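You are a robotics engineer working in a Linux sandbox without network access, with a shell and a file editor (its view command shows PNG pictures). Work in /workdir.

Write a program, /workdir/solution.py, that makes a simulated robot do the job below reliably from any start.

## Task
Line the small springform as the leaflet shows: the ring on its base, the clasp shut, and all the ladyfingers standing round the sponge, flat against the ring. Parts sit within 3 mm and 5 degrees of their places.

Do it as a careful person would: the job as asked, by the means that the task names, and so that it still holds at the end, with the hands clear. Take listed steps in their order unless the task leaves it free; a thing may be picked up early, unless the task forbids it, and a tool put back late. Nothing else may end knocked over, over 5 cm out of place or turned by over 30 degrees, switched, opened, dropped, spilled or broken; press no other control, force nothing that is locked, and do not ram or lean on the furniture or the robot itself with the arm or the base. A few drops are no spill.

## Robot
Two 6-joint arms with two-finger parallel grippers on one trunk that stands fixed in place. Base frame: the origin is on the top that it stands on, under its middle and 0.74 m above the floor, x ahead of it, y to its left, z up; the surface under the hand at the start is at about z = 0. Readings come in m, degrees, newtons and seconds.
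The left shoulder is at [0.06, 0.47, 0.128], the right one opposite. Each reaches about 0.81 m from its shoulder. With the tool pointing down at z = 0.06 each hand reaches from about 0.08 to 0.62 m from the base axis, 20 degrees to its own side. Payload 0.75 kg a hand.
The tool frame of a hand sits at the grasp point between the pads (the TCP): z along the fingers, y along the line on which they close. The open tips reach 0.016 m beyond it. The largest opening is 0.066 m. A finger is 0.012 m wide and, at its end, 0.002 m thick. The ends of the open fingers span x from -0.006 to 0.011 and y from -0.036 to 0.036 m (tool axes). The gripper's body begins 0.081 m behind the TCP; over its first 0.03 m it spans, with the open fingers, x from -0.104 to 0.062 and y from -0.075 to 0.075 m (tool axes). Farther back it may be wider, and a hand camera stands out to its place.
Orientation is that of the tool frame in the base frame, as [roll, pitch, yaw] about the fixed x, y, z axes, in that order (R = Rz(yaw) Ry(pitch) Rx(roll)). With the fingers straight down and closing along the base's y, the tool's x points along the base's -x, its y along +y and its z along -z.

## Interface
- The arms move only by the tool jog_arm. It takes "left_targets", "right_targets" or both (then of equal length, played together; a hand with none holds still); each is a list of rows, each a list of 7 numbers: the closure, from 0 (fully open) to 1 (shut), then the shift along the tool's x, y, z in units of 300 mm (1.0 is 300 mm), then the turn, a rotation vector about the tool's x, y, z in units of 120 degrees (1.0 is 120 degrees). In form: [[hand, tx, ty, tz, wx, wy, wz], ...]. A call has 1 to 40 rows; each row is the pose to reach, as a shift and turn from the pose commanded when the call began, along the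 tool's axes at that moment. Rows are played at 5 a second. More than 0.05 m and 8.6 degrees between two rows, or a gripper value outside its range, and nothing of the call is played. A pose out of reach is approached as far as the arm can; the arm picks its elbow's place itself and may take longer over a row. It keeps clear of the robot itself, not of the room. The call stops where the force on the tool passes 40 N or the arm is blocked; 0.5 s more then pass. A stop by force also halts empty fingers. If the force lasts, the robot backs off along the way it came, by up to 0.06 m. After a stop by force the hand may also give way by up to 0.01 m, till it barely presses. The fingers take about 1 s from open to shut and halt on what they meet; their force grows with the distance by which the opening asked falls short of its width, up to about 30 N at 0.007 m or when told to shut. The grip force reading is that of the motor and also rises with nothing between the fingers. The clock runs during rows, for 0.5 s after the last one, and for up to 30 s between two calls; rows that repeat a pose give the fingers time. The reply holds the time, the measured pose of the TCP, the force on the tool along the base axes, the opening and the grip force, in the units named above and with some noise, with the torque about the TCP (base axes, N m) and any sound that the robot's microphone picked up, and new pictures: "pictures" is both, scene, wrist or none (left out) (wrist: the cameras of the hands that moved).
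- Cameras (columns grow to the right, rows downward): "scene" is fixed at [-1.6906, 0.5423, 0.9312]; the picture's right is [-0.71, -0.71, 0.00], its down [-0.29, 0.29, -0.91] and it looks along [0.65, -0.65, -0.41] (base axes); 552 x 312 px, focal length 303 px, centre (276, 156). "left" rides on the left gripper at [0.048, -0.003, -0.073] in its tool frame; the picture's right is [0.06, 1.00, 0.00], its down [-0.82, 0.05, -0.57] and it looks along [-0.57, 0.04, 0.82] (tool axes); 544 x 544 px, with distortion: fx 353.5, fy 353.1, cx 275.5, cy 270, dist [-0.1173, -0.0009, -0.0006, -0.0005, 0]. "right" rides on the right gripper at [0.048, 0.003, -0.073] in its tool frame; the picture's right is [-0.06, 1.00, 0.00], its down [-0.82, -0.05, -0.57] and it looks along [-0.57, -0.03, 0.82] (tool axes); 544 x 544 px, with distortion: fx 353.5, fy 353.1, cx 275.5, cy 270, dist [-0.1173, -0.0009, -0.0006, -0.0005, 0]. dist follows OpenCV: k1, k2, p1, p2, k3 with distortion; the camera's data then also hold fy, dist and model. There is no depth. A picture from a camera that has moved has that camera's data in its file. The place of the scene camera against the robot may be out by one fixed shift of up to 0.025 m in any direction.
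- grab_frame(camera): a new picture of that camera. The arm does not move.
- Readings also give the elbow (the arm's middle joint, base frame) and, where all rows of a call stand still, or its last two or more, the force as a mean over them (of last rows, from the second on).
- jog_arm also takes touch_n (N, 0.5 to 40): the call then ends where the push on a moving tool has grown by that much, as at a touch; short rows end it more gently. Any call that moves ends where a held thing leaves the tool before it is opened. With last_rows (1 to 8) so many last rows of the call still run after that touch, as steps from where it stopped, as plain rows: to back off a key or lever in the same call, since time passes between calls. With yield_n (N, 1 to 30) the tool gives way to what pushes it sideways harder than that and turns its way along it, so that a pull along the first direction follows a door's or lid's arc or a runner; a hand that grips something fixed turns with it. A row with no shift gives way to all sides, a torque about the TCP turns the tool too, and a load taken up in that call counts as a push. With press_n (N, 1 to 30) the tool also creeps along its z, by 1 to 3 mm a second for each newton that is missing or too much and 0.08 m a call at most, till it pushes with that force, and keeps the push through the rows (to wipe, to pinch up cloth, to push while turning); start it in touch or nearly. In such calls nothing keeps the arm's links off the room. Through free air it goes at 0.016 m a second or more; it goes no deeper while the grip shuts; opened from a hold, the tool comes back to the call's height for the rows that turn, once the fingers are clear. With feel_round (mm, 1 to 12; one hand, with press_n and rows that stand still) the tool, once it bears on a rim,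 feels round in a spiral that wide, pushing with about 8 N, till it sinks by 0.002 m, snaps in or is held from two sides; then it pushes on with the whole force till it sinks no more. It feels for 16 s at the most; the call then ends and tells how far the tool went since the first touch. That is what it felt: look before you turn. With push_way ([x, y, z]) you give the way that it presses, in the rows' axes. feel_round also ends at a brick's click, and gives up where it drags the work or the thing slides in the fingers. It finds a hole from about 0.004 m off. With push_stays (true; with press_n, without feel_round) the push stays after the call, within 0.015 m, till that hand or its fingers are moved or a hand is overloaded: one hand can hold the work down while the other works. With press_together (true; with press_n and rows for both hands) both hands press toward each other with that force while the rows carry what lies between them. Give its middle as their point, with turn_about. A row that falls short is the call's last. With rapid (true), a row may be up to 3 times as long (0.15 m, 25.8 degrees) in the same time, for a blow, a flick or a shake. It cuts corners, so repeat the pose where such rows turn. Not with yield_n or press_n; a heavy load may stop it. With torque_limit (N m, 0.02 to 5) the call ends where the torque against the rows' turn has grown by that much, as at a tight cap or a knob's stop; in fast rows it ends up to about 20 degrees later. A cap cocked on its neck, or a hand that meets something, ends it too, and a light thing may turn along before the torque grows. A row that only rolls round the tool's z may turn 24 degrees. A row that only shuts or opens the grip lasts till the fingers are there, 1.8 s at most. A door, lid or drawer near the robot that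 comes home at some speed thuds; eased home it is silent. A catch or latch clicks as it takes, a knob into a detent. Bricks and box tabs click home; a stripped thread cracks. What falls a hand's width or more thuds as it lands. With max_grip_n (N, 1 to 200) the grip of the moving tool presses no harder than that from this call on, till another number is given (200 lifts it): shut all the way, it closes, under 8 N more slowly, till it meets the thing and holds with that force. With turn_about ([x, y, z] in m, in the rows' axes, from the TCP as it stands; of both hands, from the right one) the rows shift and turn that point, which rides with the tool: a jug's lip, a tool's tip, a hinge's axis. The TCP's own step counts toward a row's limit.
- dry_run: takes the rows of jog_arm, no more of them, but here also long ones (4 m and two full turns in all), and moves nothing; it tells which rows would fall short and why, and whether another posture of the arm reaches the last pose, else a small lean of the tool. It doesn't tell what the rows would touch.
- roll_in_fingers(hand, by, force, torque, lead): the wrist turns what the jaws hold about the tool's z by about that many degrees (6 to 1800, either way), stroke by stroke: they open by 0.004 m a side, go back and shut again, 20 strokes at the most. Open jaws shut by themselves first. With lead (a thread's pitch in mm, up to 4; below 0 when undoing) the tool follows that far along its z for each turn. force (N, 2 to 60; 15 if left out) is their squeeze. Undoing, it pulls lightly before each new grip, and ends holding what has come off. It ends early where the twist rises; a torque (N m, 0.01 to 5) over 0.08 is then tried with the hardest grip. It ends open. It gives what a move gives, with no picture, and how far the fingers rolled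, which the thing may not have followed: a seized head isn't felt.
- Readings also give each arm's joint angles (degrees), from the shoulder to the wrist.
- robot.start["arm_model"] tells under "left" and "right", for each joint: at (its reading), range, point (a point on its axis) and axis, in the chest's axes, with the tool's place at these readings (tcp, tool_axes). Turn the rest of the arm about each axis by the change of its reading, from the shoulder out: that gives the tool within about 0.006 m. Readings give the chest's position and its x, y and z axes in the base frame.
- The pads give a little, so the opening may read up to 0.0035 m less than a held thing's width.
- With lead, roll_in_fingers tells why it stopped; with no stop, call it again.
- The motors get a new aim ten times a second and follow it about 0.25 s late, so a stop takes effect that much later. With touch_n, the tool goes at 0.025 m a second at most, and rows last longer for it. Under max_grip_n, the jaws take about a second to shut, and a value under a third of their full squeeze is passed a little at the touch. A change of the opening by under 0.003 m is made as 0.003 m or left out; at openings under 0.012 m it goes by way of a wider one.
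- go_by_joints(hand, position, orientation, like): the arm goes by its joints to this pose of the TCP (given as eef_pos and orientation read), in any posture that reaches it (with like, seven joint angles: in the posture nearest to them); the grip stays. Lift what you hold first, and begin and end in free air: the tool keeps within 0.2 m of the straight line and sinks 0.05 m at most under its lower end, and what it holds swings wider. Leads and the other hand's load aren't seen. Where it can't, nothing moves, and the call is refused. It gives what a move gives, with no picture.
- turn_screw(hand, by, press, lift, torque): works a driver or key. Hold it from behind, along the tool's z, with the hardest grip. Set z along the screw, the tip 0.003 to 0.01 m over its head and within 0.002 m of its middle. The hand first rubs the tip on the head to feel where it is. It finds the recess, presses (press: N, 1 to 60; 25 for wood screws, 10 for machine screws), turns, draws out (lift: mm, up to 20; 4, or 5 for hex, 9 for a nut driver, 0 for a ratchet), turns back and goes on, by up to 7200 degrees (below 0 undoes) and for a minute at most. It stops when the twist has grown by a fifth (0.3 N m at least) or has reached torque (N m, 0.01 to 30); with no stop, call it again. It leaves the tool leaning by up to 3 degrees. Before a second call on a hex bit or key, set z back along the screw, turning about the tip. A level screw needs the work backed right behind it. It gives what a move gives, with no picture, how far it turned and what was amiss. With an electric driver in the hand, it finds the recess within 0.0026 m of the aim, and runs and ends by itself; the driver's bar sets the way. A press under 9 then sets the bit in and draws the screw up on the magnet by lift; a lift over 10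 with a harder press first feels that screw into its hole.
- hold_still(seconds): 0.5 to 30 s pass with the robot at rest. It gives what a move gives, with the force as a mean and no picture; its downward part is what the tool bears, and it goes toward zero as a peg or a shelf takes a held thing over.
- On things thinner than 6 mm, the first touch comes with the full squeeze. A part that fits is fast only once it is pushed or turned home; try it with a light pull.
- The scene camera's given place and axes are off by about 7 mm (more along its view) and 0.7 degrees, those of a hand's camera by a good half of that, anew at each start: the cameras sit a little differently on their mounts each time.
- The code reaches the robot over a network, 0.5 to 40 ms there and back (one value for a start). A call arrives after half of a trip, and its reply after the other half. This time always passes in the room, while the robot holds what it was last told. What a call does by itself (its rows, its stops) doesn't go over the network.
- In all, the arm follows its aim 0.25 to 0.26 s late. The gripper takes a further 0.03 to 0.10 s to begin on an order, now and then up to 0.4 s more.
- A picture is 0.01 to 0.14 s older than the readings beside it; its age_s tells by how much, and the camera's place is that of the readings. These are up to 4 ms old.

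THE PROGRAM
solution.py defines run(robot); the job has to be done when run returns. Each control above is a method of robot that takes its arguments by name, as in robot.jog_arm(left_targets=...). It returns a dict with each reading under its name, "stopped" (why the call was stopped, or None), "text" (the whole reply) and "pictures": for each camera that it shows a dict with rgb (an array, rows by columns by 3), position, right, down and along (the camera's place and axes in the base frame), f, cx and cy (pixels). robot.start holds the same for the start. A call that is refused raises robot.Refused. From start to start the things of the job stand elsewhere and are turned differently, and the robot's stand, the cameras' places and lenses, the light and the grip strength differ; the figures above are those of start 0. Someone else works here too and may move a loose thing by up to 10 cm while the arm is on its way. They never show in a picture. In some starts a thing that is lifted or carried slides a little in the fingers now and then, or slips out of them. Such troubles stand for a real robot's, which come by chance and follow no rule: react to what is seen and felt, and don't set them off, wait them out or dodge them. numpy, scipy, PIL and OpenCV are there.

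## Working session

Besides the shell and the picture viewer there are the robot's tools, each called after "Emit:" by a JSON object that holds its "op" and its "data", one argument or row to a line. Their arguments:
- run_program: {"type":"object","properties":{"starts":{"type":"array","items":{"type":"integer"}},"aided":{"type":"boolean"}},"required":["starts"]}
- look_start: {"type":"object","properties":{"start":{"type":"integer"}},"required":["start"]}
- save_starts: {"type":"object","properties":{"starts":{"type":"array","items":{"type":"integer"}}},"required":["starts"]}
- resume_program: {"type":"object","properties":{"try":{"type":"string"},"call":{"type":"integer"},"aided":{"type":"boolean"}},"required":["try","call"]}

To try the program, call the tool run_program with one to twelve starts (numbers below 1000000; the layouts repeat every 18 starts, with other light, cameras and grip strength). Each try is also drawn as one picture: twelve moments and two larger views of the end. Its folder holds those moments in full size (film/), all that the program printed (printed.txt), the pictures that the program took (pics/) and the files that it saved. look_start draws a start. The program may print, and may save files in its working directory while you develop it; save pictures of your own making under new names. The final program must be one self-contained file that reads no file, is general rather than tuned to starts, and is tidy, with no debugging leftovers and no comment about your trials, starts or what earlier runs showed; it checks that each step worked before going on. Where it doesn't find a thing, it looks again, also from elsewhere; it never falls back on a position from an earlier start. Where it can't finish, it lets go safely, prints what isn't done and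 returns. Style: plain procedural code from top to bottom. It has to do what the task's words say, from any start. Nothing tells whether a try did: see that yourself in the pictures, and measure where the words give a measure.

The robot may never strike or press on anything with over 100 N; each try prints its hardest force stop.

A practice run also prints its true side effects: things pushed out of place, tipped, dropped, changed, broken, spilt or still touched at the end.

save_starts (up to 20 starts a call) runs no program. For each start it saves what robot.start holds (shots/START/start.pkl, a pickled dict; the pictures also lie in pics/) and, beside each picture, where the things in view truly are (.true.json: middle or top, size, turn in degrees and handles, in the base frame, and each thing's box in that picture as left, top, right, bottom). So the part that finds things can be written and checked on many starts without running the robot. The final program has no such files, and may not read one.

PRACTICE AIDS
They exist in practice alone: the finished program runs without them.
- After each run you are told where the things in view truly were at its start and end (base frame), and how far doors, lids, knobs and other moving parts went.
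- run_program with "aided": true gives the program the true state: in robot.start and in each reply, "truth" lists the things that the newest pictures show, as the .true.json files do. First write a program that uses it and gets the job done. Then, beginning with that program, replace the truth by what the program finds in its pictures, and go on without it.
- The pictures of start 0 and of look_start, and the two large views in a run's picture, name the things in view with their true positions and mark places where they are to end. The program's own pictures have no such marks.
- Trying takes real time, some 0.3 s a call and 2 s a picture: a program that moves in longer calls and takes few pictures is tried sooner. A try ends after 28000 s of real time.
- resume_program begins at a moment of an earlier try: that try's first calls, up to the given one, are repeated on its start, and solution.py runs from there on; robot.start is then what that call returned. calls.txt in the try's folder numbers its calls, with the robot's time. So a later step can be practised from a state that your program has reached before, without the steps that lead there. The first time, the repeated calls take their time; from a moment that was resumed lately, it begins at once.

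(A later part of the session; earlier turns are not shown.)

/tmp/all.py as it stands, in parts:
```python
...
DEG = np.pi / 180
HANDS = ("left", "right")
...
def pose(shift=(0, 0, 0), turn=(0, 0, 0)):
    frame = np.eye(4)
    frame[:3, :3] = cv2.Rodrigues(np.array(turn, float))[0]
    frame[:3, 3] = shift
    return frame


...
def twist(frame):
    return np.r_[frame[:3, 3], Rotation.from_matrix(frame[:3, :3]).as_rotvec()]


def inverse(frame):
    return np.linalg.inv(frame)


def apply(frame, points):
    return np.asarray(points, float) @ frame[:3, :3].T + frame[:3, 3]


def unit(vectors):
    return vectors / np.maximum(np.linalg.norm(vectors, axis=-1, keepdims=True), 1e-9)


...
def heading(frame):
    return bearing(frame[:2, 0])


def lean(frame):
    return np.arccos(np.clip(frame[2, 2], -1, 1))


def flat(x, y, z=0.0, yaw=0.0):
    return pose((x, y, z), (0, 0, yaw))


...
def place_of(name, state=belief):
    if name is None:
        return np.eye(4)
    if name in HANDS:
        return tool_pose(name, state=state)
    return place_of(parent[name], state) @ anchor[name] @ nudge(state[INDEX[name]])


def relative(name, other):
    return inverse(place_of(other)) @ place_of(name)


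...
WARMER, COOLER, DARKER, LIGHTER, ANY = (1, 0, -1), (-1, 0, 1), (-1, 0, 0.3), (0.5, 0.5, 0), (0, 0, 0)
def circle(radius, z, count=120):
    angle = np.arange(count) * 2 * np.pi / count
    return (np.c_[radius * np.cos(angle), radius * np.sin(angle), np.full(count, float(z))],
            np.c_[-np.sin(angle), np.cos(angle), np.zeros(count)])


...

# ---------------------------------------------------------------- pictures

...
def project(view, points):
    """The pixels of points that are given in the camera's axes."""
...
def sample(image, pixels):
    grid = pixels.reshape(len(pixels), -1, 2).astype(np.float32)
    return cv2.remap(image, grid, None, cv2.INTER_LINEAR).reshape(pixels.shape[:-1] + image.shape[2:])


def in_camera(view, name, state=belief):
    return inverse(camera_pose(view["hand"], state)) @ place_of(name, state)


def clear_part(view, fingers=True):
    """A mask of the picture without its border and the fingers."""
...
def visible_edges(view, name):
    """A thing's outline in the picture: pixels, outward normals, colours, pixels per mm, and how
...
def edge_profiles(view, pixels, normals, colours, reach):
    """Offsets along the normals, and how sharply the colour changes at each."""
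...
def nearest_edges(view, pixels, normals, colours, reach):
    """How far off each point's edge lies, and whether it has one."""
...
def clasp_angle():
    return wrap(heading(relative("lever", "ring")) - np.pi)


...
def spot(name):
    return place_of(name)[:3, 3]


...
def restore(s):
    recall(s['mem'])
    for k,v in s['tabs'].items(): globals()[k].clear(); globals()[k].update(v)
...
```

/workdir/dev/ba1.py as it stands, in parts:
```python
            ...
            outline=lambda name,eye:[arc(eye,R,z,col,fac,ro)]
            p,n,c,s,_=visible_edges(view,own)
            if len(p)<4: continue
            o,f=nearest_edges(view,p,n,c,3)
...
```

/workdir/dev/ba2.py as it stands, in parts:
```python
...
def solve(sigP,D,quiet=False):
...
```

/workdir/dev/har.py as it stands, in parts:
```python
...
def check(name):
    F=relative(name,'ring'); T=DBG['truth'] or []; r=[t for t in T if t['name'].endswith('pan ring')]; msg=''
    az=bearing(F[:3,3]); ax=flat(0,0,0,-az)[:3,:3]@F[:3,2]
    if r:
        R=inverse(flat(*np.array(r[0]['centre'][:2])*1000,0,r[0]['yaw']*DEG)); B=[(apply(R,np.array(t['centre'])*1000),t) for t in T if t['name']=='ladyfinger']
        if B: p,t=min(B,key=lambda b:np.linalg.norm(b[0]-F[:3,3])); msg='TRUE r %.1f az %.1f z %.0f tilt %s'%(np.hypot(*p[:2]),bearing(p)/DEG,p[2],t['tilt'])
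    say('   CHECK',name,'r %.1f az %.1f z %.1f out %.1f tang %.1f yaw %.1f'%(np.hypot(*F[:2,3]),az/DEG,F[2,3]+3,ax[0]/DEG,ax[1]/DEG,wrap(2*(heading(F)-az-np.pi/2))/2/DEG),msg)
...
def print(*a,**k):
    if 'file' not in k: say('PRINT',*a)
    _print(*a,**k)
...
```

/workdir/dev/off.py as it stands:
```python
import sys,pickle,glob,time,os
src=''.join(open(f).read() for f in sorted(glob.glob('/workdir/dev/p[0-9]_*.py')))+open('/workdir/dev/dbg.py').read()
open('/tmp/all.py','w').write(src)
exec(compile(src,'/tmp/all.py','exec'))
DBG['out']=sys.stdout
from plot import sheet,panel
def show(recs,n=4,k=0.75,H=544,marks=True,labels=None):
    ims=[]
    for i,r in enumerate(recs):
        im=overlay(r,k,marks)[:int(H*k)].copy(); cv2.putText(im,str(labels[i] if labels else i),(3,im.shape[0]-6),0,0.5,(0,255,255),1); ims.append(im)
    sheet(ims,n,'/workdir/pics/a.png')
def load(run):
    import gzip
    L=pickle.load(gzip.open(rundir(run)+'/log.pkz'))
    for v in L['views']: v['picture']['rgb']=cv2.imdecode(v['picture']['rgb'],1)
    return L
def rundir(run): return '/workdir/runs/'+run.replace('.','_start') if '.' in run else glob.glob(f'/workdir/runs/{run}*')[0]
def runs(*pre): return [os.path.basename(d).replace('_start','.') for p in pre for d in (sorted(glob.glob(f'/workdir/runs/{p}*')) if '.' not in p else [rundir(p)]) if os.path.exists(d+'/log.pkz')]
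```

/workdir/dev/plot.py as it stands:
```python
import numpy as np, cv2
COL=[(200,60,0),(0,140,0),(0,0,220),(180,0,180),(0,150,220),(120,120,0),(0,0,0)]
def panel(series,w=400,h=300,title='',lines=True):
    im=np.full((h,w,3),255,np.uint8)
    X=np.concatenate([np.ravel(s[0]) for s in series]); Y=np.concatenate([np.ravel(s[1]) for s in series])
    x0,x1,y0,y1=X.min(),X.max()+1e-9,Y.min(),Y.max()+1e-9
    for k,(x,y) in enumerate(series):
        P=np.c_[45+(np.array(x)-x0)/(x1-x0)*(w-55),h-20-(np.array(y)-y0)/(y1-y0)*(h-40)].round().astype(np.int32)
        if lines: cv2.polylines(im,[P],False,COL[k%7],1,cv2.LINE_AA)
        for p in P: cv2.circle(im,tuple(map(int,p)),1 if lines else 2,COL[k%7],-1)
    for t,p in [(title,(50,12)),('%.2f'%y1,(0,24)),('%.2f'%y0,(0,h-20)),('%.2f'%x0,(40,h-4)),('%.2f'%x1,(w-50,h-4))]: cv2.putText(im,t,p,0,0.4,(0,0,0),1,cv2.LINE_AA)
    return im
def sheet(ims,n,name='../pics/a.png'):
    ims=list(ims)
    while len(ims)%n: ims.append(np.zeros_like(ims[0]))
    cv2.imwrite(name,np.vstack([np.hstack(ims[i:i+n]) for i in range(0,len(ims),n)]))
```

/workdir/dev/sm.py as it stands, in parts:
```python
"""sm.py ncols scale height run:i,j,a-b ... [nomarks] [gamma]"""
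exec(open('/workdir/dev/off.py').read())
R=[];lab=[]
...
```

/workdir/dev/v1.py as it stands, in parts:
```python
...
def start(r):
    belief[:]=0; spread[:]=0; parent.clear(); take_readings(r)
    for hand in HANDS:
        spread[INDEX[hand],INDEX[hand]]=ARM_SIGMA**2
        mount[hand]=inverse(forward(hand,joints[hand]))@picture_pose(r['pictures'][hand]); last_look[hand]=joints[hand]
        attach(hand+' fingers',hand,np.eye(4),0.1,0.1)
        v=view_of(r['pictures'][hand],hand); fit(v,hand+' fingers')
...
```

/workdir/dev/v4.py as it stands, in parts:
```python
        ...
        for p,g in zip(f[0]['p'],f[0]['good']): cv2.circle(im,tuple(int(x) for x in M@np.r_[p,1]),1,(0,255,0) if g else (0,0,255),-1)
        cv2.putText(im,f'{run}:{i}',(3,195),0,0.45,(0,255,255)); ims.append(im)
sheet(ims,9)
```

```bash
cd /workdir/dev; python3 - <<'EOF'
s=open('ba1.py').read()
s=s.replace("            p,n,c,s,_=visible_edges(view,own)\n","            try: p,n,c,s,_=visible_edges(view,own)\n            except ValueError: continue\n")
open('ba1.py','w').write(s)
EOF
python3 ba1.py | cut -c1-100; python3 ba2.py
```

```text
109 [('011.4', 2), ('011.4', 10), ('011.4', 11), ('011.4', 12), ('011.4', 13), ('011.4', 16), ('011.
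med res 0.130555243474654
flange_far [70.    2.23 -0.  ] [0.01 0.47 0.01] 1928
flange_near [70.    1.57 -0.  ] [0.03 0.48 0.01] 2126
sponge [41.84 25.3   6.44] [0.28 0.49 0.3 ] 4270
spongefoot [47.98 10.49 -0.  ] [0.06 0.49 0.01] 428
bead_far [63.87 51.38  0.59] [0.2  0.48 0.21] 2414
bead_near [63.42 50.9  -1.58] [0.28 0.49 0.28] 1685
[(0, np.float64(-0.3)), (3, np.float64(-0.1)), (4, np.float64(-0.3)), (5, np.float64(0.0)), (6, np.float64(0.1)), (7, np.float64(-0.2)), (10, np.float64(-0.1)), (11, np.float64(-0.1)), (12, np.float64(0.1)), (13, np.float64(0.2)), (14, np.float64(-0.0)), (17, np.float64(-0.1)), (18, np.float64(-0.1)), (19, np.float64(0.1)), (20, np.float64(0.2)), (21, np.float64(-0.2)), (22, np.float64(-1.1))]
011.4
med res 0.12510499226537014
flange_far [70.   2.7 -0. ] [0.01 0.01 0.01] 258
flange_near [70.07  1.2   0.  ] [0.04 0.01 0.01] 308
sponge [43.21 25.5   5.  ] [0.04 0.01 0.01] 598
spongefoot [47.85 10.5  -0.  ] [0.1  0.01 0.01] 46
bead_far [63.19 50.5   1.5 ] [0.05 0.01 0.01] 306
bead_near [63.58 50.5  -1.5 ] [0.07 0.01 0.01] 256
012.10
med res 0.14002481284210389
flange_far [70.   2.7 -0. ] [0.01 0.01 0.01] 310
flange_near [70.13  1.2   0.  ] [0.03 0.01 0.01] 444
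sponge [43.27 25.5   5.  ] [0.04 0.01 0.01] 737
spongefoot [48.29 10.5  -0.  ] [0.11 0.01 0.01] 50
bead_far [62.95 50.5   1.5 ] [0.05 0.01 0.01] 404
bead_near [63.29 50.5  -1.5 ] [0.07 0.01 0.01] 355
012.2
med res 0.1477118556274338
flange_far [70.   2.7 -0. ] [0.01 0.01 0.01] 416
flange_near [70.09  1.2   0.  ] [0.04 0.01 0.01] 599
sponge [43.21 25.5   5.  ] [0.03 0.01 0.01] 1086
spongefoot [48.18 10.5   0.  ] [0.1  0.01 0.01] 50
bead_far [63.19 50.5   1.5 ] [0.04 0.01 0.01] 823
bead_near [63.38 50.5  -1.5 ] [0.06 0.01 0.01] 576
012.3
med res 0.13187244017132144
flange_far [70.   2.7 -0. ] [0.01 0.01 0.01] 278
flange_near [70.07  1.2  -0.  ] [0.04 0.01 0.01] 448
sponge [43.33 25.5   5.  ] [0.04 0.01 0.01] 631
spongefoot [48.2 10.5  0. ] [0.1  0.01 0.01] 49
bead_far [63.21 50.5   1.5 ] [0.05 0.01 0.01] 406
bead_near [63.58 50.5  -1.5 ] [0.07 0.01 0.01] 423
013.2
med res 0.09875566772125696
flange_far [70.   2.7 -0. ] [0.01 0.01 0.01] 292
flange_near [70.23  1.2   0.  ] [0.08 0.01 0.01] 77
sponge [43.05 25.5   5.  ] [0.05 0.01 0.01] 855
spongefoot [48.  10.5  0. ] [2.   0.01 0.01] 0
bead_far [63.04 50.5   1.5 ] [0.05 0.01 0.01] 475
bead_near [63.12 50.5  -1.5 ] [0.12 0.01 0.01] 75
```

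```bash
cd /workdir/dev; cat > crop.py <<'EOF'
"""crop.py ncols size run:i[:name] ..."""
exec(open('/workdir/dev/off.py').read())
ims=[]; S=int(sys.argv[2]); Ls={}
for a in sys.argv[3:]:
    run,i,*nm=a.split(':'); L=Ls.setdefault(run,None) or load(run); Ls[run]=L; r=L['views'][int(i)]
    F=[f for f in r['fits'] if 'p' in f and (nm[0] if nm else 'lady') in f['name']]
    P=np.vstack([f['p'] for f in F]); c=(P.min(0)+P.max(0))/2; s=max(np.ptp(P,axis=0).max()*0.62,30); k=S/2/s
    M=np.array([[k,0,S/2-k*c[0]],[0,k,S/2-k*c[1]]]); im=cv2.warpAffine(r['picture']['rgb'][:,:,::-1],M,(S,S),flags=cv2.INTER_CUBIC)
    im=(255*(im/255)**0.7).astype(np.uint8)
    for f in F:
        for p,g in zip(f['p'],f['good']): cv2.circle(im,tuple(int(round(x)) for x in M@np.r_[p,1]),1,(0,255,0) if g else (0,0,255),-1)
    cv2.putText(im,a,(3,S-5),0,0.45,(0,255,255)); ims.append(im)
sheet(ims,int(sys.argv[1]),'/workdir/pics/a.png')
EOF
python3 crop.py 4 450 013.2:1 013.2:2 013.2:3 013.2:6 013.2:7 013.2:21 013.2:22 020.6:4:rack
```

```text
(no output)
```

View /workdir/pics/a.png

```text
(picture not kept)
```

```bash
cd /workdir/dev; cat > ba3.py <<'EOF'
exec(open('off.py').read())
EDGE_STRENGTH=1.2
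D=[]
L=load('013.2'); V=L['views']
for i,r in enumerate(V):
    for f in r['fits']:
        if 'lady' not in f['name'] or not f['ok'] or f['good'].mean()<0.75 or f['parent']=='rack': continue
        name=f['name']; restore([c for c in L['calls'] if c['no']==r['call']+1][0]['snap'])
        view=dict(r['picture'],hand=r['hand'],image=r['picture']['rgb'].astype(np.float32)); view['clear']=clear_part(view)
        p,n,c,s,_=visible_edges(view,name); o,fo=nearest_edges(view,p,n,c,3); q=(p+o[:,None]*n)[fo]
        F=relative(name,'base'); b=[t for t in r['truth'] if t['name'].endswith('base')][0]
        w=place_of(name)[:3,3]-spot('base')+np.r_[np.array(b['centre'][:2])*1000,0]
        t=min([t for t in r['truth'] if t['name']=='ladyfinger'],key=lambda t:np.linalg.norm(np.array(t['centre'])*1000-w))
        D.append(dict(i=i,view={k:view[k] for k in ('f','fy','cx','cy','dist')},q=q,F=F,cam=in_camera(view,'base'),z=t['centre'][2]*1000,par=f['parent']))
def mesh(P):
    a,da,b,db,h,e,waist=P
    cap, angle = np.meshgrid(np.linspace(0, np.pi / 2, 8), (np.arange(40) + 0.5) * np.pi / 20)
    across = [np.sign(part) * np.abs(part) ** e for part in (np.cos(angle), np.sin(angle))]
    end = np.stack([(a-da + da * np.cos(cap)) * across[0], (b-db + db * np.cos(cap)) * across[1], 40-h + h * np.sin(cap)], -1).reshape(-1, 3)
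    return np.vstack([end, end * (1, 1, -1)])
def res(d,c,P):
    F=pose(c[:3])@d['F']@pose(turn=c[3:]); M=mesh(P); T=d['cam']@F
    X=apply(T,M); hull=cv2.convexHull((X[:,:2]/X[:,2:]*1000).astype(np.float32),returnPoints=False)[:,0]
    A,B=M[hull],M[np.roll(hull,-1)]
    pts=np.vstack([a+np.linspace(0,1,int(np.linalg.norm(b-a)/4)+2)[:-1,None]*(b-a) for a,b in zip(A,B)])
    pts[:,:2]*=1-P[6]*np.maximum(0,1-(pts[:,2:]/30)**2)
    u=project(d['view'],apply(T,pts)); v=np.roll(u,-1,0)-u
    t=(np.einsum('nmk,mk->nm',d['q'][:,None]-u,v)/np.sum(v*v,1)).clip(0,1); e=d['q'][:,None]-u-t[...,None]*v
    k=np.argmin(np.sum(e*e,2),1); e=e[np.arange(len(k)),k]; vv=unit(v[k]); return e[:,0]*vv[:,1]-e[:,1]*vv[:,0]
P0=np.array([14,3.6,5.05,1.05,9,0.87,0.047]); sigP=np.array([.3,1.5,.3,1,3,.2,.04])
P=P0.copy(); C=np.zeros((len(D),6)); n=len(P)
for it in range(7):
    H=np.zeros((n+6*len(D),)*2); b=np.zeros(len(H)); H[range(n),range(n)]+=1/sigP**2; b[:n]-=(P-P0)/sigP**2; S=[]
    for k,d in enumerate(D):
        r=res(d,C[k],P); J=np.array([(res(d,C[k],P+1e-4*e)-r)/1e-4 for e in np.eye(n)]+[(res(d,C[k]+1e-5*e,P)-r)/1e-5 for e in np.eye(6)]).T
        w=1/0.5**2/(1+(r/0.5)**2); I=np.r_[0:n,n+6*k:n+6*k+6]; H[np.ix_(I,I)]+=J.T*w@J; b[I]-=J.T*w@r; S.append(r)
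        s=np.r_[3,3,0.35,[(0.25 if d['par']=='ring' else 2)*DEG]*2,3*DEG]; H[I[n:],I[n:]]+=1/s**2
        tgt=np.r_[0,0,d['z']-d['F'][2,3],twist(inverse(d['F'])@flat(0,0,0,heading(d['F'])))[3:]*(d['par']=='ring')]; b[I[n:]]-=(C[k]-tgt)/s**2
    x=np.linalg.solve(H,b); P+=x[:n]; C+=x[n:].reshape(C.shape); print(np.median(np.abs(np.concatenate(S))).round(3),P.round(3).tolist())
print(np.sqrt(np.diag(np.linalg.inv(H))[:n]))
for d,c in zip(D,C):
    F=pose(c[:3])@d['F']@pose(turn=c[3:]); print(d['i'],d['par'],c[:3],c[3:]/DEG,'zerr %.1f lean %.1f'%(F[2,3]-d['z'],lean(F)/DEG))
EOF
python3 ba3.py
```

```text
0.36 [13.856, 3.781, 5.063, 1.534, 10.21, 0.868, 0.052]
0.228 [13.92, 4.043, 5.062, 1.665, 11.008, 0.856, 0.052]
0.203 [13.97, 4.139, 5.069, 1.689, 11.331, 0.853, 0.054]
0.199 [13.99, 4.161, 5.075, 1.694, 11.521, 0.853, 0.055]
0.197 [13.994, 4.129, 5.081, 1.681, 11.705, 0.853, 0.057]
0.189 [13.992, 4.075, 5.088, 1.659, 11.885, 0.855, 0.057]
0.194 [13.989, 4.043, 5.093, 1.65, 12.004, 0.856, 0.058]
[0.16 0.37 0.03 0.09 0.66 0.01 0.01]
3 right [ 0.11 -0.05  0.45] [-0.01  0.11  0.08] zerr -0.0 lean 1.1
4 right [-0.01  0.04  0.67] [0.1  0.16 0.5 ] zerr 0.1 lean 0.4
5 right [-0.26  0.14  0.97] [0.11 0.25 0.6 ] zerr 0.1 lean 0.1
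6 right [-0.59  0.29  2.03] [-0.02 -0.57 -0.18] zerr 0.2 lean 1.2
7 ring [ 0.39 -0.21 -1.03] [-0.18  1.04 -0.5 ] zerr 0.2 lean 0.2
10 right [0.38 0.08 0.46] [-0.02 -0.43 -0.28] zerr -0.2 lean 1.7
11 right [ 0.01 -0.03  0.45] [-0.15  0.43 -0.53] zerr -0.4 lean 0.5
12 right [0.54 0.04 1.47] [ 0.09 -2.04  0.61] zerr -0.4 lean 2.4
13 right [-0.71 -0.16  1.59] [-0.55  0.13 -1.97] zerr 0.0 lean 0.9
17 right [-0.04 -0.08  0.39] [-0.14  0.58 -0.33] zerr 0.1 lean 0.8
18 right [-0.1  -0.08  1.37] [-0.11 -0.66 -0.97] zerr 0.1 lean 1.2
19 right [-0.08 -0.01  1.44] [ 0.19 -0.83  0.82] zerr -0.1 lean 1.3
20 right [0.3  0.16 1.31] [ 0.01 -1.35  0.57] zerr -0.3 lean 1.7
21 ring [ 0.51  0.37 -1.03] [0.08 0.48 0.78] zerr 0.2 lean 0.2
22 ring [-0.28  0.74 -0.47] [-0.39  0.61  1.26] zerr 0.0 lean 0.1
22 ring [ 0.5   0.66 -0.73] [-0.2   0.32 -0.36] zerr 0.1 lean 0.5
```

```bash
cd /workdir/dev; cat > v5.py <<'EOF'
exec(open('off.py').read())
ims=[];S=300
for run,ids in (('012.2',(30,31,32,36,37,38)),('012.10',(4,19,20,22,23,24)),('012.3',(4,16,20,26,27,28))):
    L=load(run)
    for i in ids:
        if i>=len(L['views']): continue
        r=L['views'][i]; restore([c for c in L['calls'] if c['no']==r['call']+1][0]['snap'])
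        if 'ring' not in parent: continue
        view=dict(r['picture'],hand=r['hand']); T=[t for t in r['truth'] if t['name'].endswith('pan ring')]
        if not T: continue
        F=in_camera(view,'ring')@flat(0,0,0,T[0]['yaw']*DEG-heading(place_of('ring')))
        X=apply(F,(-10,-75,37)); c=project(view,X); k=S/(353*100/X[2])
        M=np.array([[k,0,S/2-k*c[0]],[0,k,S/2-k*c[1]]]); im=cv2.warpAffine(r['picture']['rgb'][:,:,::-1],M,(S,S),flags=cv2.INTER_CUBIC); im=(255*(im/255)**0.7).astype(np.uint8)
        cv2.putText(im,f'{run}:{i}',(3,S-5),0,0.45,(0,255,255)); ims.append(im)
sheet(ims,6)
EOF
python3 v5.py
```

```text
(no output)
```

View /workdir/pics/a.png

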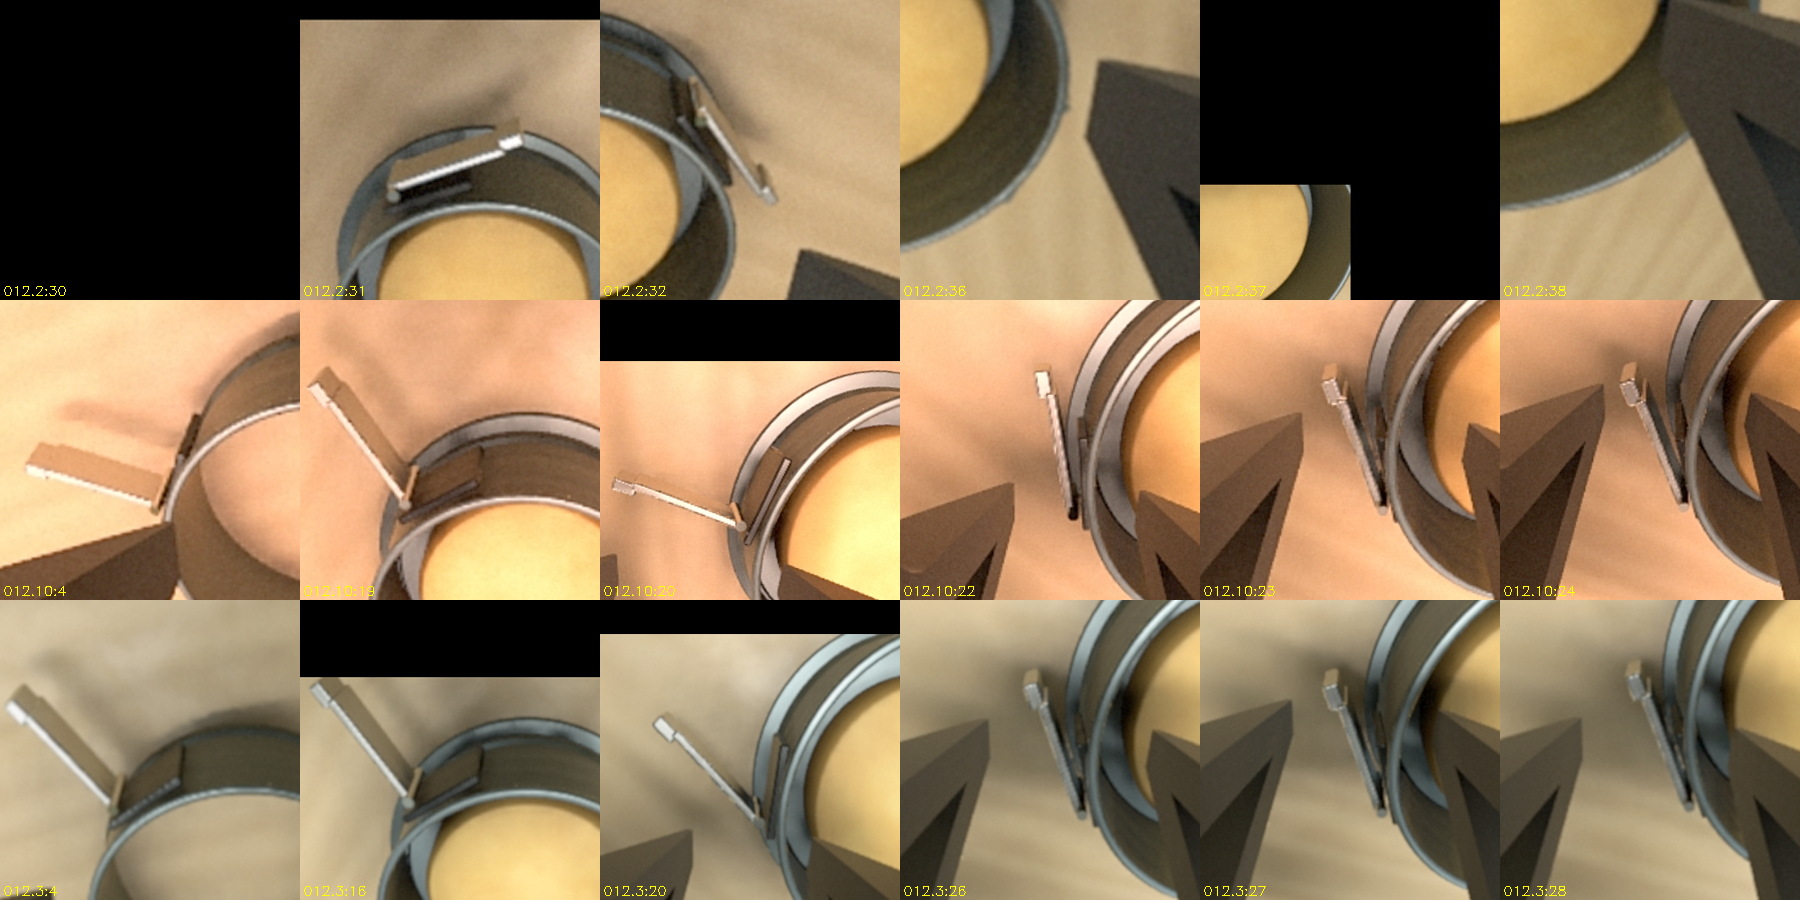

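```bash
cd /workdir/dev; cat > ba4.py <<'EOF'
exec(open('off.py').read())
from scipy.optimize import least_squares
D=[]
for run in runs('007','011','012'):
    L=load(run)
    for i,r in enumerate(L['views']):
        f=[f for f in r['fits'] if f['name']=='lever' and f['ok'] and f['good'].mean()>0.85 and len(f['good'])>=28]
        T=[t for t in r['truth'] or [] if t['name'].endswith('clasp')]
        if not f or not T: continue
        restore([c for c in L['calls'] if c['no']==r['call']+1][0]['snap'])
        view=dict(r['picture'],hand=r['hand'],image=r['picture']['rgb'].astype(np.float32)); view['clear']=clear_part(view)
        p,n,c,s,_=visible_edges(view,'lever'); o,fo=nearest_edges(view,p,n,c,2); q=(p+o[:,None]*n)[fo]
        K=np.array([[view['f'],0,view['cx']],[0,view['fy'],view['cy']],[0,0,1]])
        u=cv2.undistortPointsIter(q[:,None],K,np.array(view['dist']),None,None,(3,30,1e-6))[:,0]; C=inverse(in_camera(view,'ring'))
        D.append(dict(id=f'{run}:{i}',e=C[:3,3],u=np.c_[u,np.ones(len(u))]@C[:3,:3].T,a=T[0]['now']*DEG,est=clasp_angle()))
print([(d['id'],round(d['a']/DEG),round(d['est']/DEG,1)) for d in D])
def pts(d,P,yaw):
    X=d['e']+d['u']*((P[1]-d['e'][2])/d['u'][:,2:]); return apply(inverse(flat(0,0,0,yaw)@flat(12,P[0],0,np.pi+d['a'])),X)[:,:2]
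def res(x):
    P=x[:8]; poly=np.array([(0,P[2]),(P[4],P[2]),(P[4],P[6]),(P[5],P[6]),(P[5],P[7]),(P[4]-1,P[7]),(P[4]-1,P[3]),(0,P[3])]); out=[]
    u,v=poly[:-1],np.diff(poly,axis=0)
    for d,yaw in zip(D,x[8:]):
        q=pts(d,P,yaw); t=(np.einsum('nmk,mk->nm',q[:,None]-u,v)/np.sum(v*v,1)).clip(0,1); out.append(np.linalg.norm(q[:,None]-u-t[...,None]*v,axis=2).min(1))
    return np.r_[np.concatenate(out),(P[4]-42)*3,(P[2]+P[3])*5]
s=least_squares(res,np.r_[-68.5,37,-1.5,1.5,42,50,-.5,3.5,np.zeros(len(D))],loss='cauchy',f_scale=0.25); print(s.x[:8],np.median(s.fun))
Q=np.vstack([pts(d,s.x,y) for d,y in zip(D,s.x[8:])])
for lo,hi in ((5,22),(24,40),(43,49)):
    y=Q[(Q[:,0]>lo)&(Q[:,0]<hi),1]; print(lo,hi,np.histogram(y,np.arange(-4,6,0.5))[0])
EOF
python3 ba4.py
```

```text
[('011.4:5', 90, np.float64(89.4)), ('011.4:20', 90, np.float64(86.7)), ('011.4:21', 90, np.float64(89.0)), ('012.1:4', 90, np.float64(86.7)), ('012.10:28', 0, np.float64(-1.0)), ('012.2:25', 0, np.float64(1.9)), ('012.3:22', 48, np.float64(48.1)), ('012.5:5', 90, np.float64(88.1))]
[-68.35  37.03  -1.31   1.32  42.    49.56  -0.     3.71] 0.1769759173178087
5 22 [ 0  0  0  0  0  1  0  0  0  1 27 10  3  2  0  0  0  0  0]
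24 40 [ 0  0  4  3  4 24 14  1  0  1 30  3  2  0  0  0  0  0  0]
43 49 [ 0  3  1  0  2  6  5  4 12  2  3  1  4  4  2 13  2  0  0]
```

```bash
cd /workdir/dev; cat > t6.py <<'EOF'
exec(open('off.py').read())
rng=np.random.default_rng(0)
for k in range(0,18):
    s=pickle.load(open(f'/workdir/shots/{k}/start.pkl','rb')); o=[]
    for h in HANDS:
        im=s['pictures'][h]['rgb'].astype(np.float32); v=dict(image=im)
        p=rng.uniform(20,520,(6000,2)); n=unit(rng.normal(size=(6000,2))); b=sample(im,p).mean(1)
        out=[]
        for col in (ANY,WARMER):
            st=edge_profiles(v,p,n,np.tile(col,(6000,1)),2)[1].max(1)
            out.append('/'.join('%.1f'%np.median(st[m]) if m.sum()>30 else '-' for m in (b<25,(b>25)&(b<60),(b>60)&(b<120),b>120)))
        o.append('b%3.0f any %s warm %s'%(np.median(im[:190].mean(2)),*out))
    print(k,' | '.join(o))
EOF
python3 t6.py
```

```text
0 b 99 any 1.1/1.3/1.6/1.6 warm 0.4/0.4/0.4/0.4 | b 96 any 0.9/1.6/1.3/1.3 warm 0.3/0.4/0.4/0.3
1 b116 any 0.6/0.7/0.7/1.1 warm 0.2/0.2/0.2/0.2 | b120 any 0.6/1.3/1.4/0.8 warm 0.2/0.3/0.3/0.2
2 b115 any 1.5/1.8/2.8/2.0 warm 0.6/0.6/0.7/0.6 | b137 any 1.2/1.7/1.6/1.4 warm 0.5/0.5/0.5/0.4
3 b140 any 0.7/0.7/0.8/1.3 warm 0.3/0.3/0.3/0.3 | b123 any 1.1/1.3/2.3/2.4 warm 0.4/0.4/0.5/0.4
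4 b130 any 0.9/1.4/3.9/1.6 warm 0.4/0.4/0.5/0.4 | b112 any 0.8/1.3/1.6/1.4 warm 0.3/0.3/0.3/0.3
5 b138 any 1.6/1.6/1.7/1.9 warm 0.6/0.6/0.6/0.6 | b122 any 0.5/0.7/2.1/1.8 warm 0.2/0.3/0.3/0.2
6 b115 any 0.9/1.4/2.0/1.5 warm 0.4/0.4/0.4/0.4 | b121 any 1.1/1.7/2.0/2.4 warm 0.5/0.5/0.5/0.5
7 b117 any 1.8/2.3/3.1/2.3 warm 0.7/0.7/0.8/0.7 | b127 any 0.8/0.9/1.7/1.6 warm 0.3/0.3/0.3/0.3
8 b119 any 0.5/0.7/1.9/1.0 warm 0.2/0.2/0.3/0.2 | b127 any 0.6/0.9/1.0/0.9 warm 0.2/0.2/0.2/0.3
9 b118 any 0.5/0.7/1.9/1.0 warm 0.2/0.2/0.3/0.2 | b101 any 1.6/2.3/2.1/2.6 warm 0.6/0.7/0.6/0.6
10 b165 any 1.6/1.5/1.8/1.7 warm 0.6/0.6/0.6/0.6 | b125 any 1.2/1.5/2.3/2.4 warm 0.5/0.5/0.6/0.5
11 b120 any 1.7/2.1/3.0/2.2 warm 0.7/0.7/0.7/0.7 | b 93 any 1.4/2.3/1.9/2.4 warm 0.6/0.6/0.6/0.6
12 b142 any 0.5/0.6/0.7/1.1 warm 0.2/0.2/0.2/0.2 | b108 any 0.7/1.1/1.6/1.5 warm 0.2/0.3/0.3/0.3
13 b136 any 0.9/1.2/3.3/1.4 warm 0.4/0.4/0.4/0.4 | b105 any 0.8/2.3/1.8/1.6 warm 0.3/0.4/0.4/0.4
14 b 98 any 1.8/4.1/2.2/2.9 warm 0.7/0.8/0.7/0.7 | b108 any 0.6/1.2/1.2/1.0 warm 0.2/0.2/0.3/0.2
15 b106 any 0.9/1.1/1.4/1.6 warm 0.3/0.4/0.4/0.3 | b 80 any 1.7/2.4/2.1/1.9 warm 0.6/0.7/0.7/0.7
16 b113 any 0.8/0.9/0.9/1.2 warm 0.3/0.3/0.3/0.3 | b123 any 0.6/0.8/1.7/1.5 warm 0.2/0.2/0.3/0.3
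17 b115 any 0.7/0.9/2.1/1.2 warm 0.3/0.3/0.3/0.3 | b103 any 1.0/1.5/1.5/1.5 warm 0.4/0.4/0.4/0.4
```

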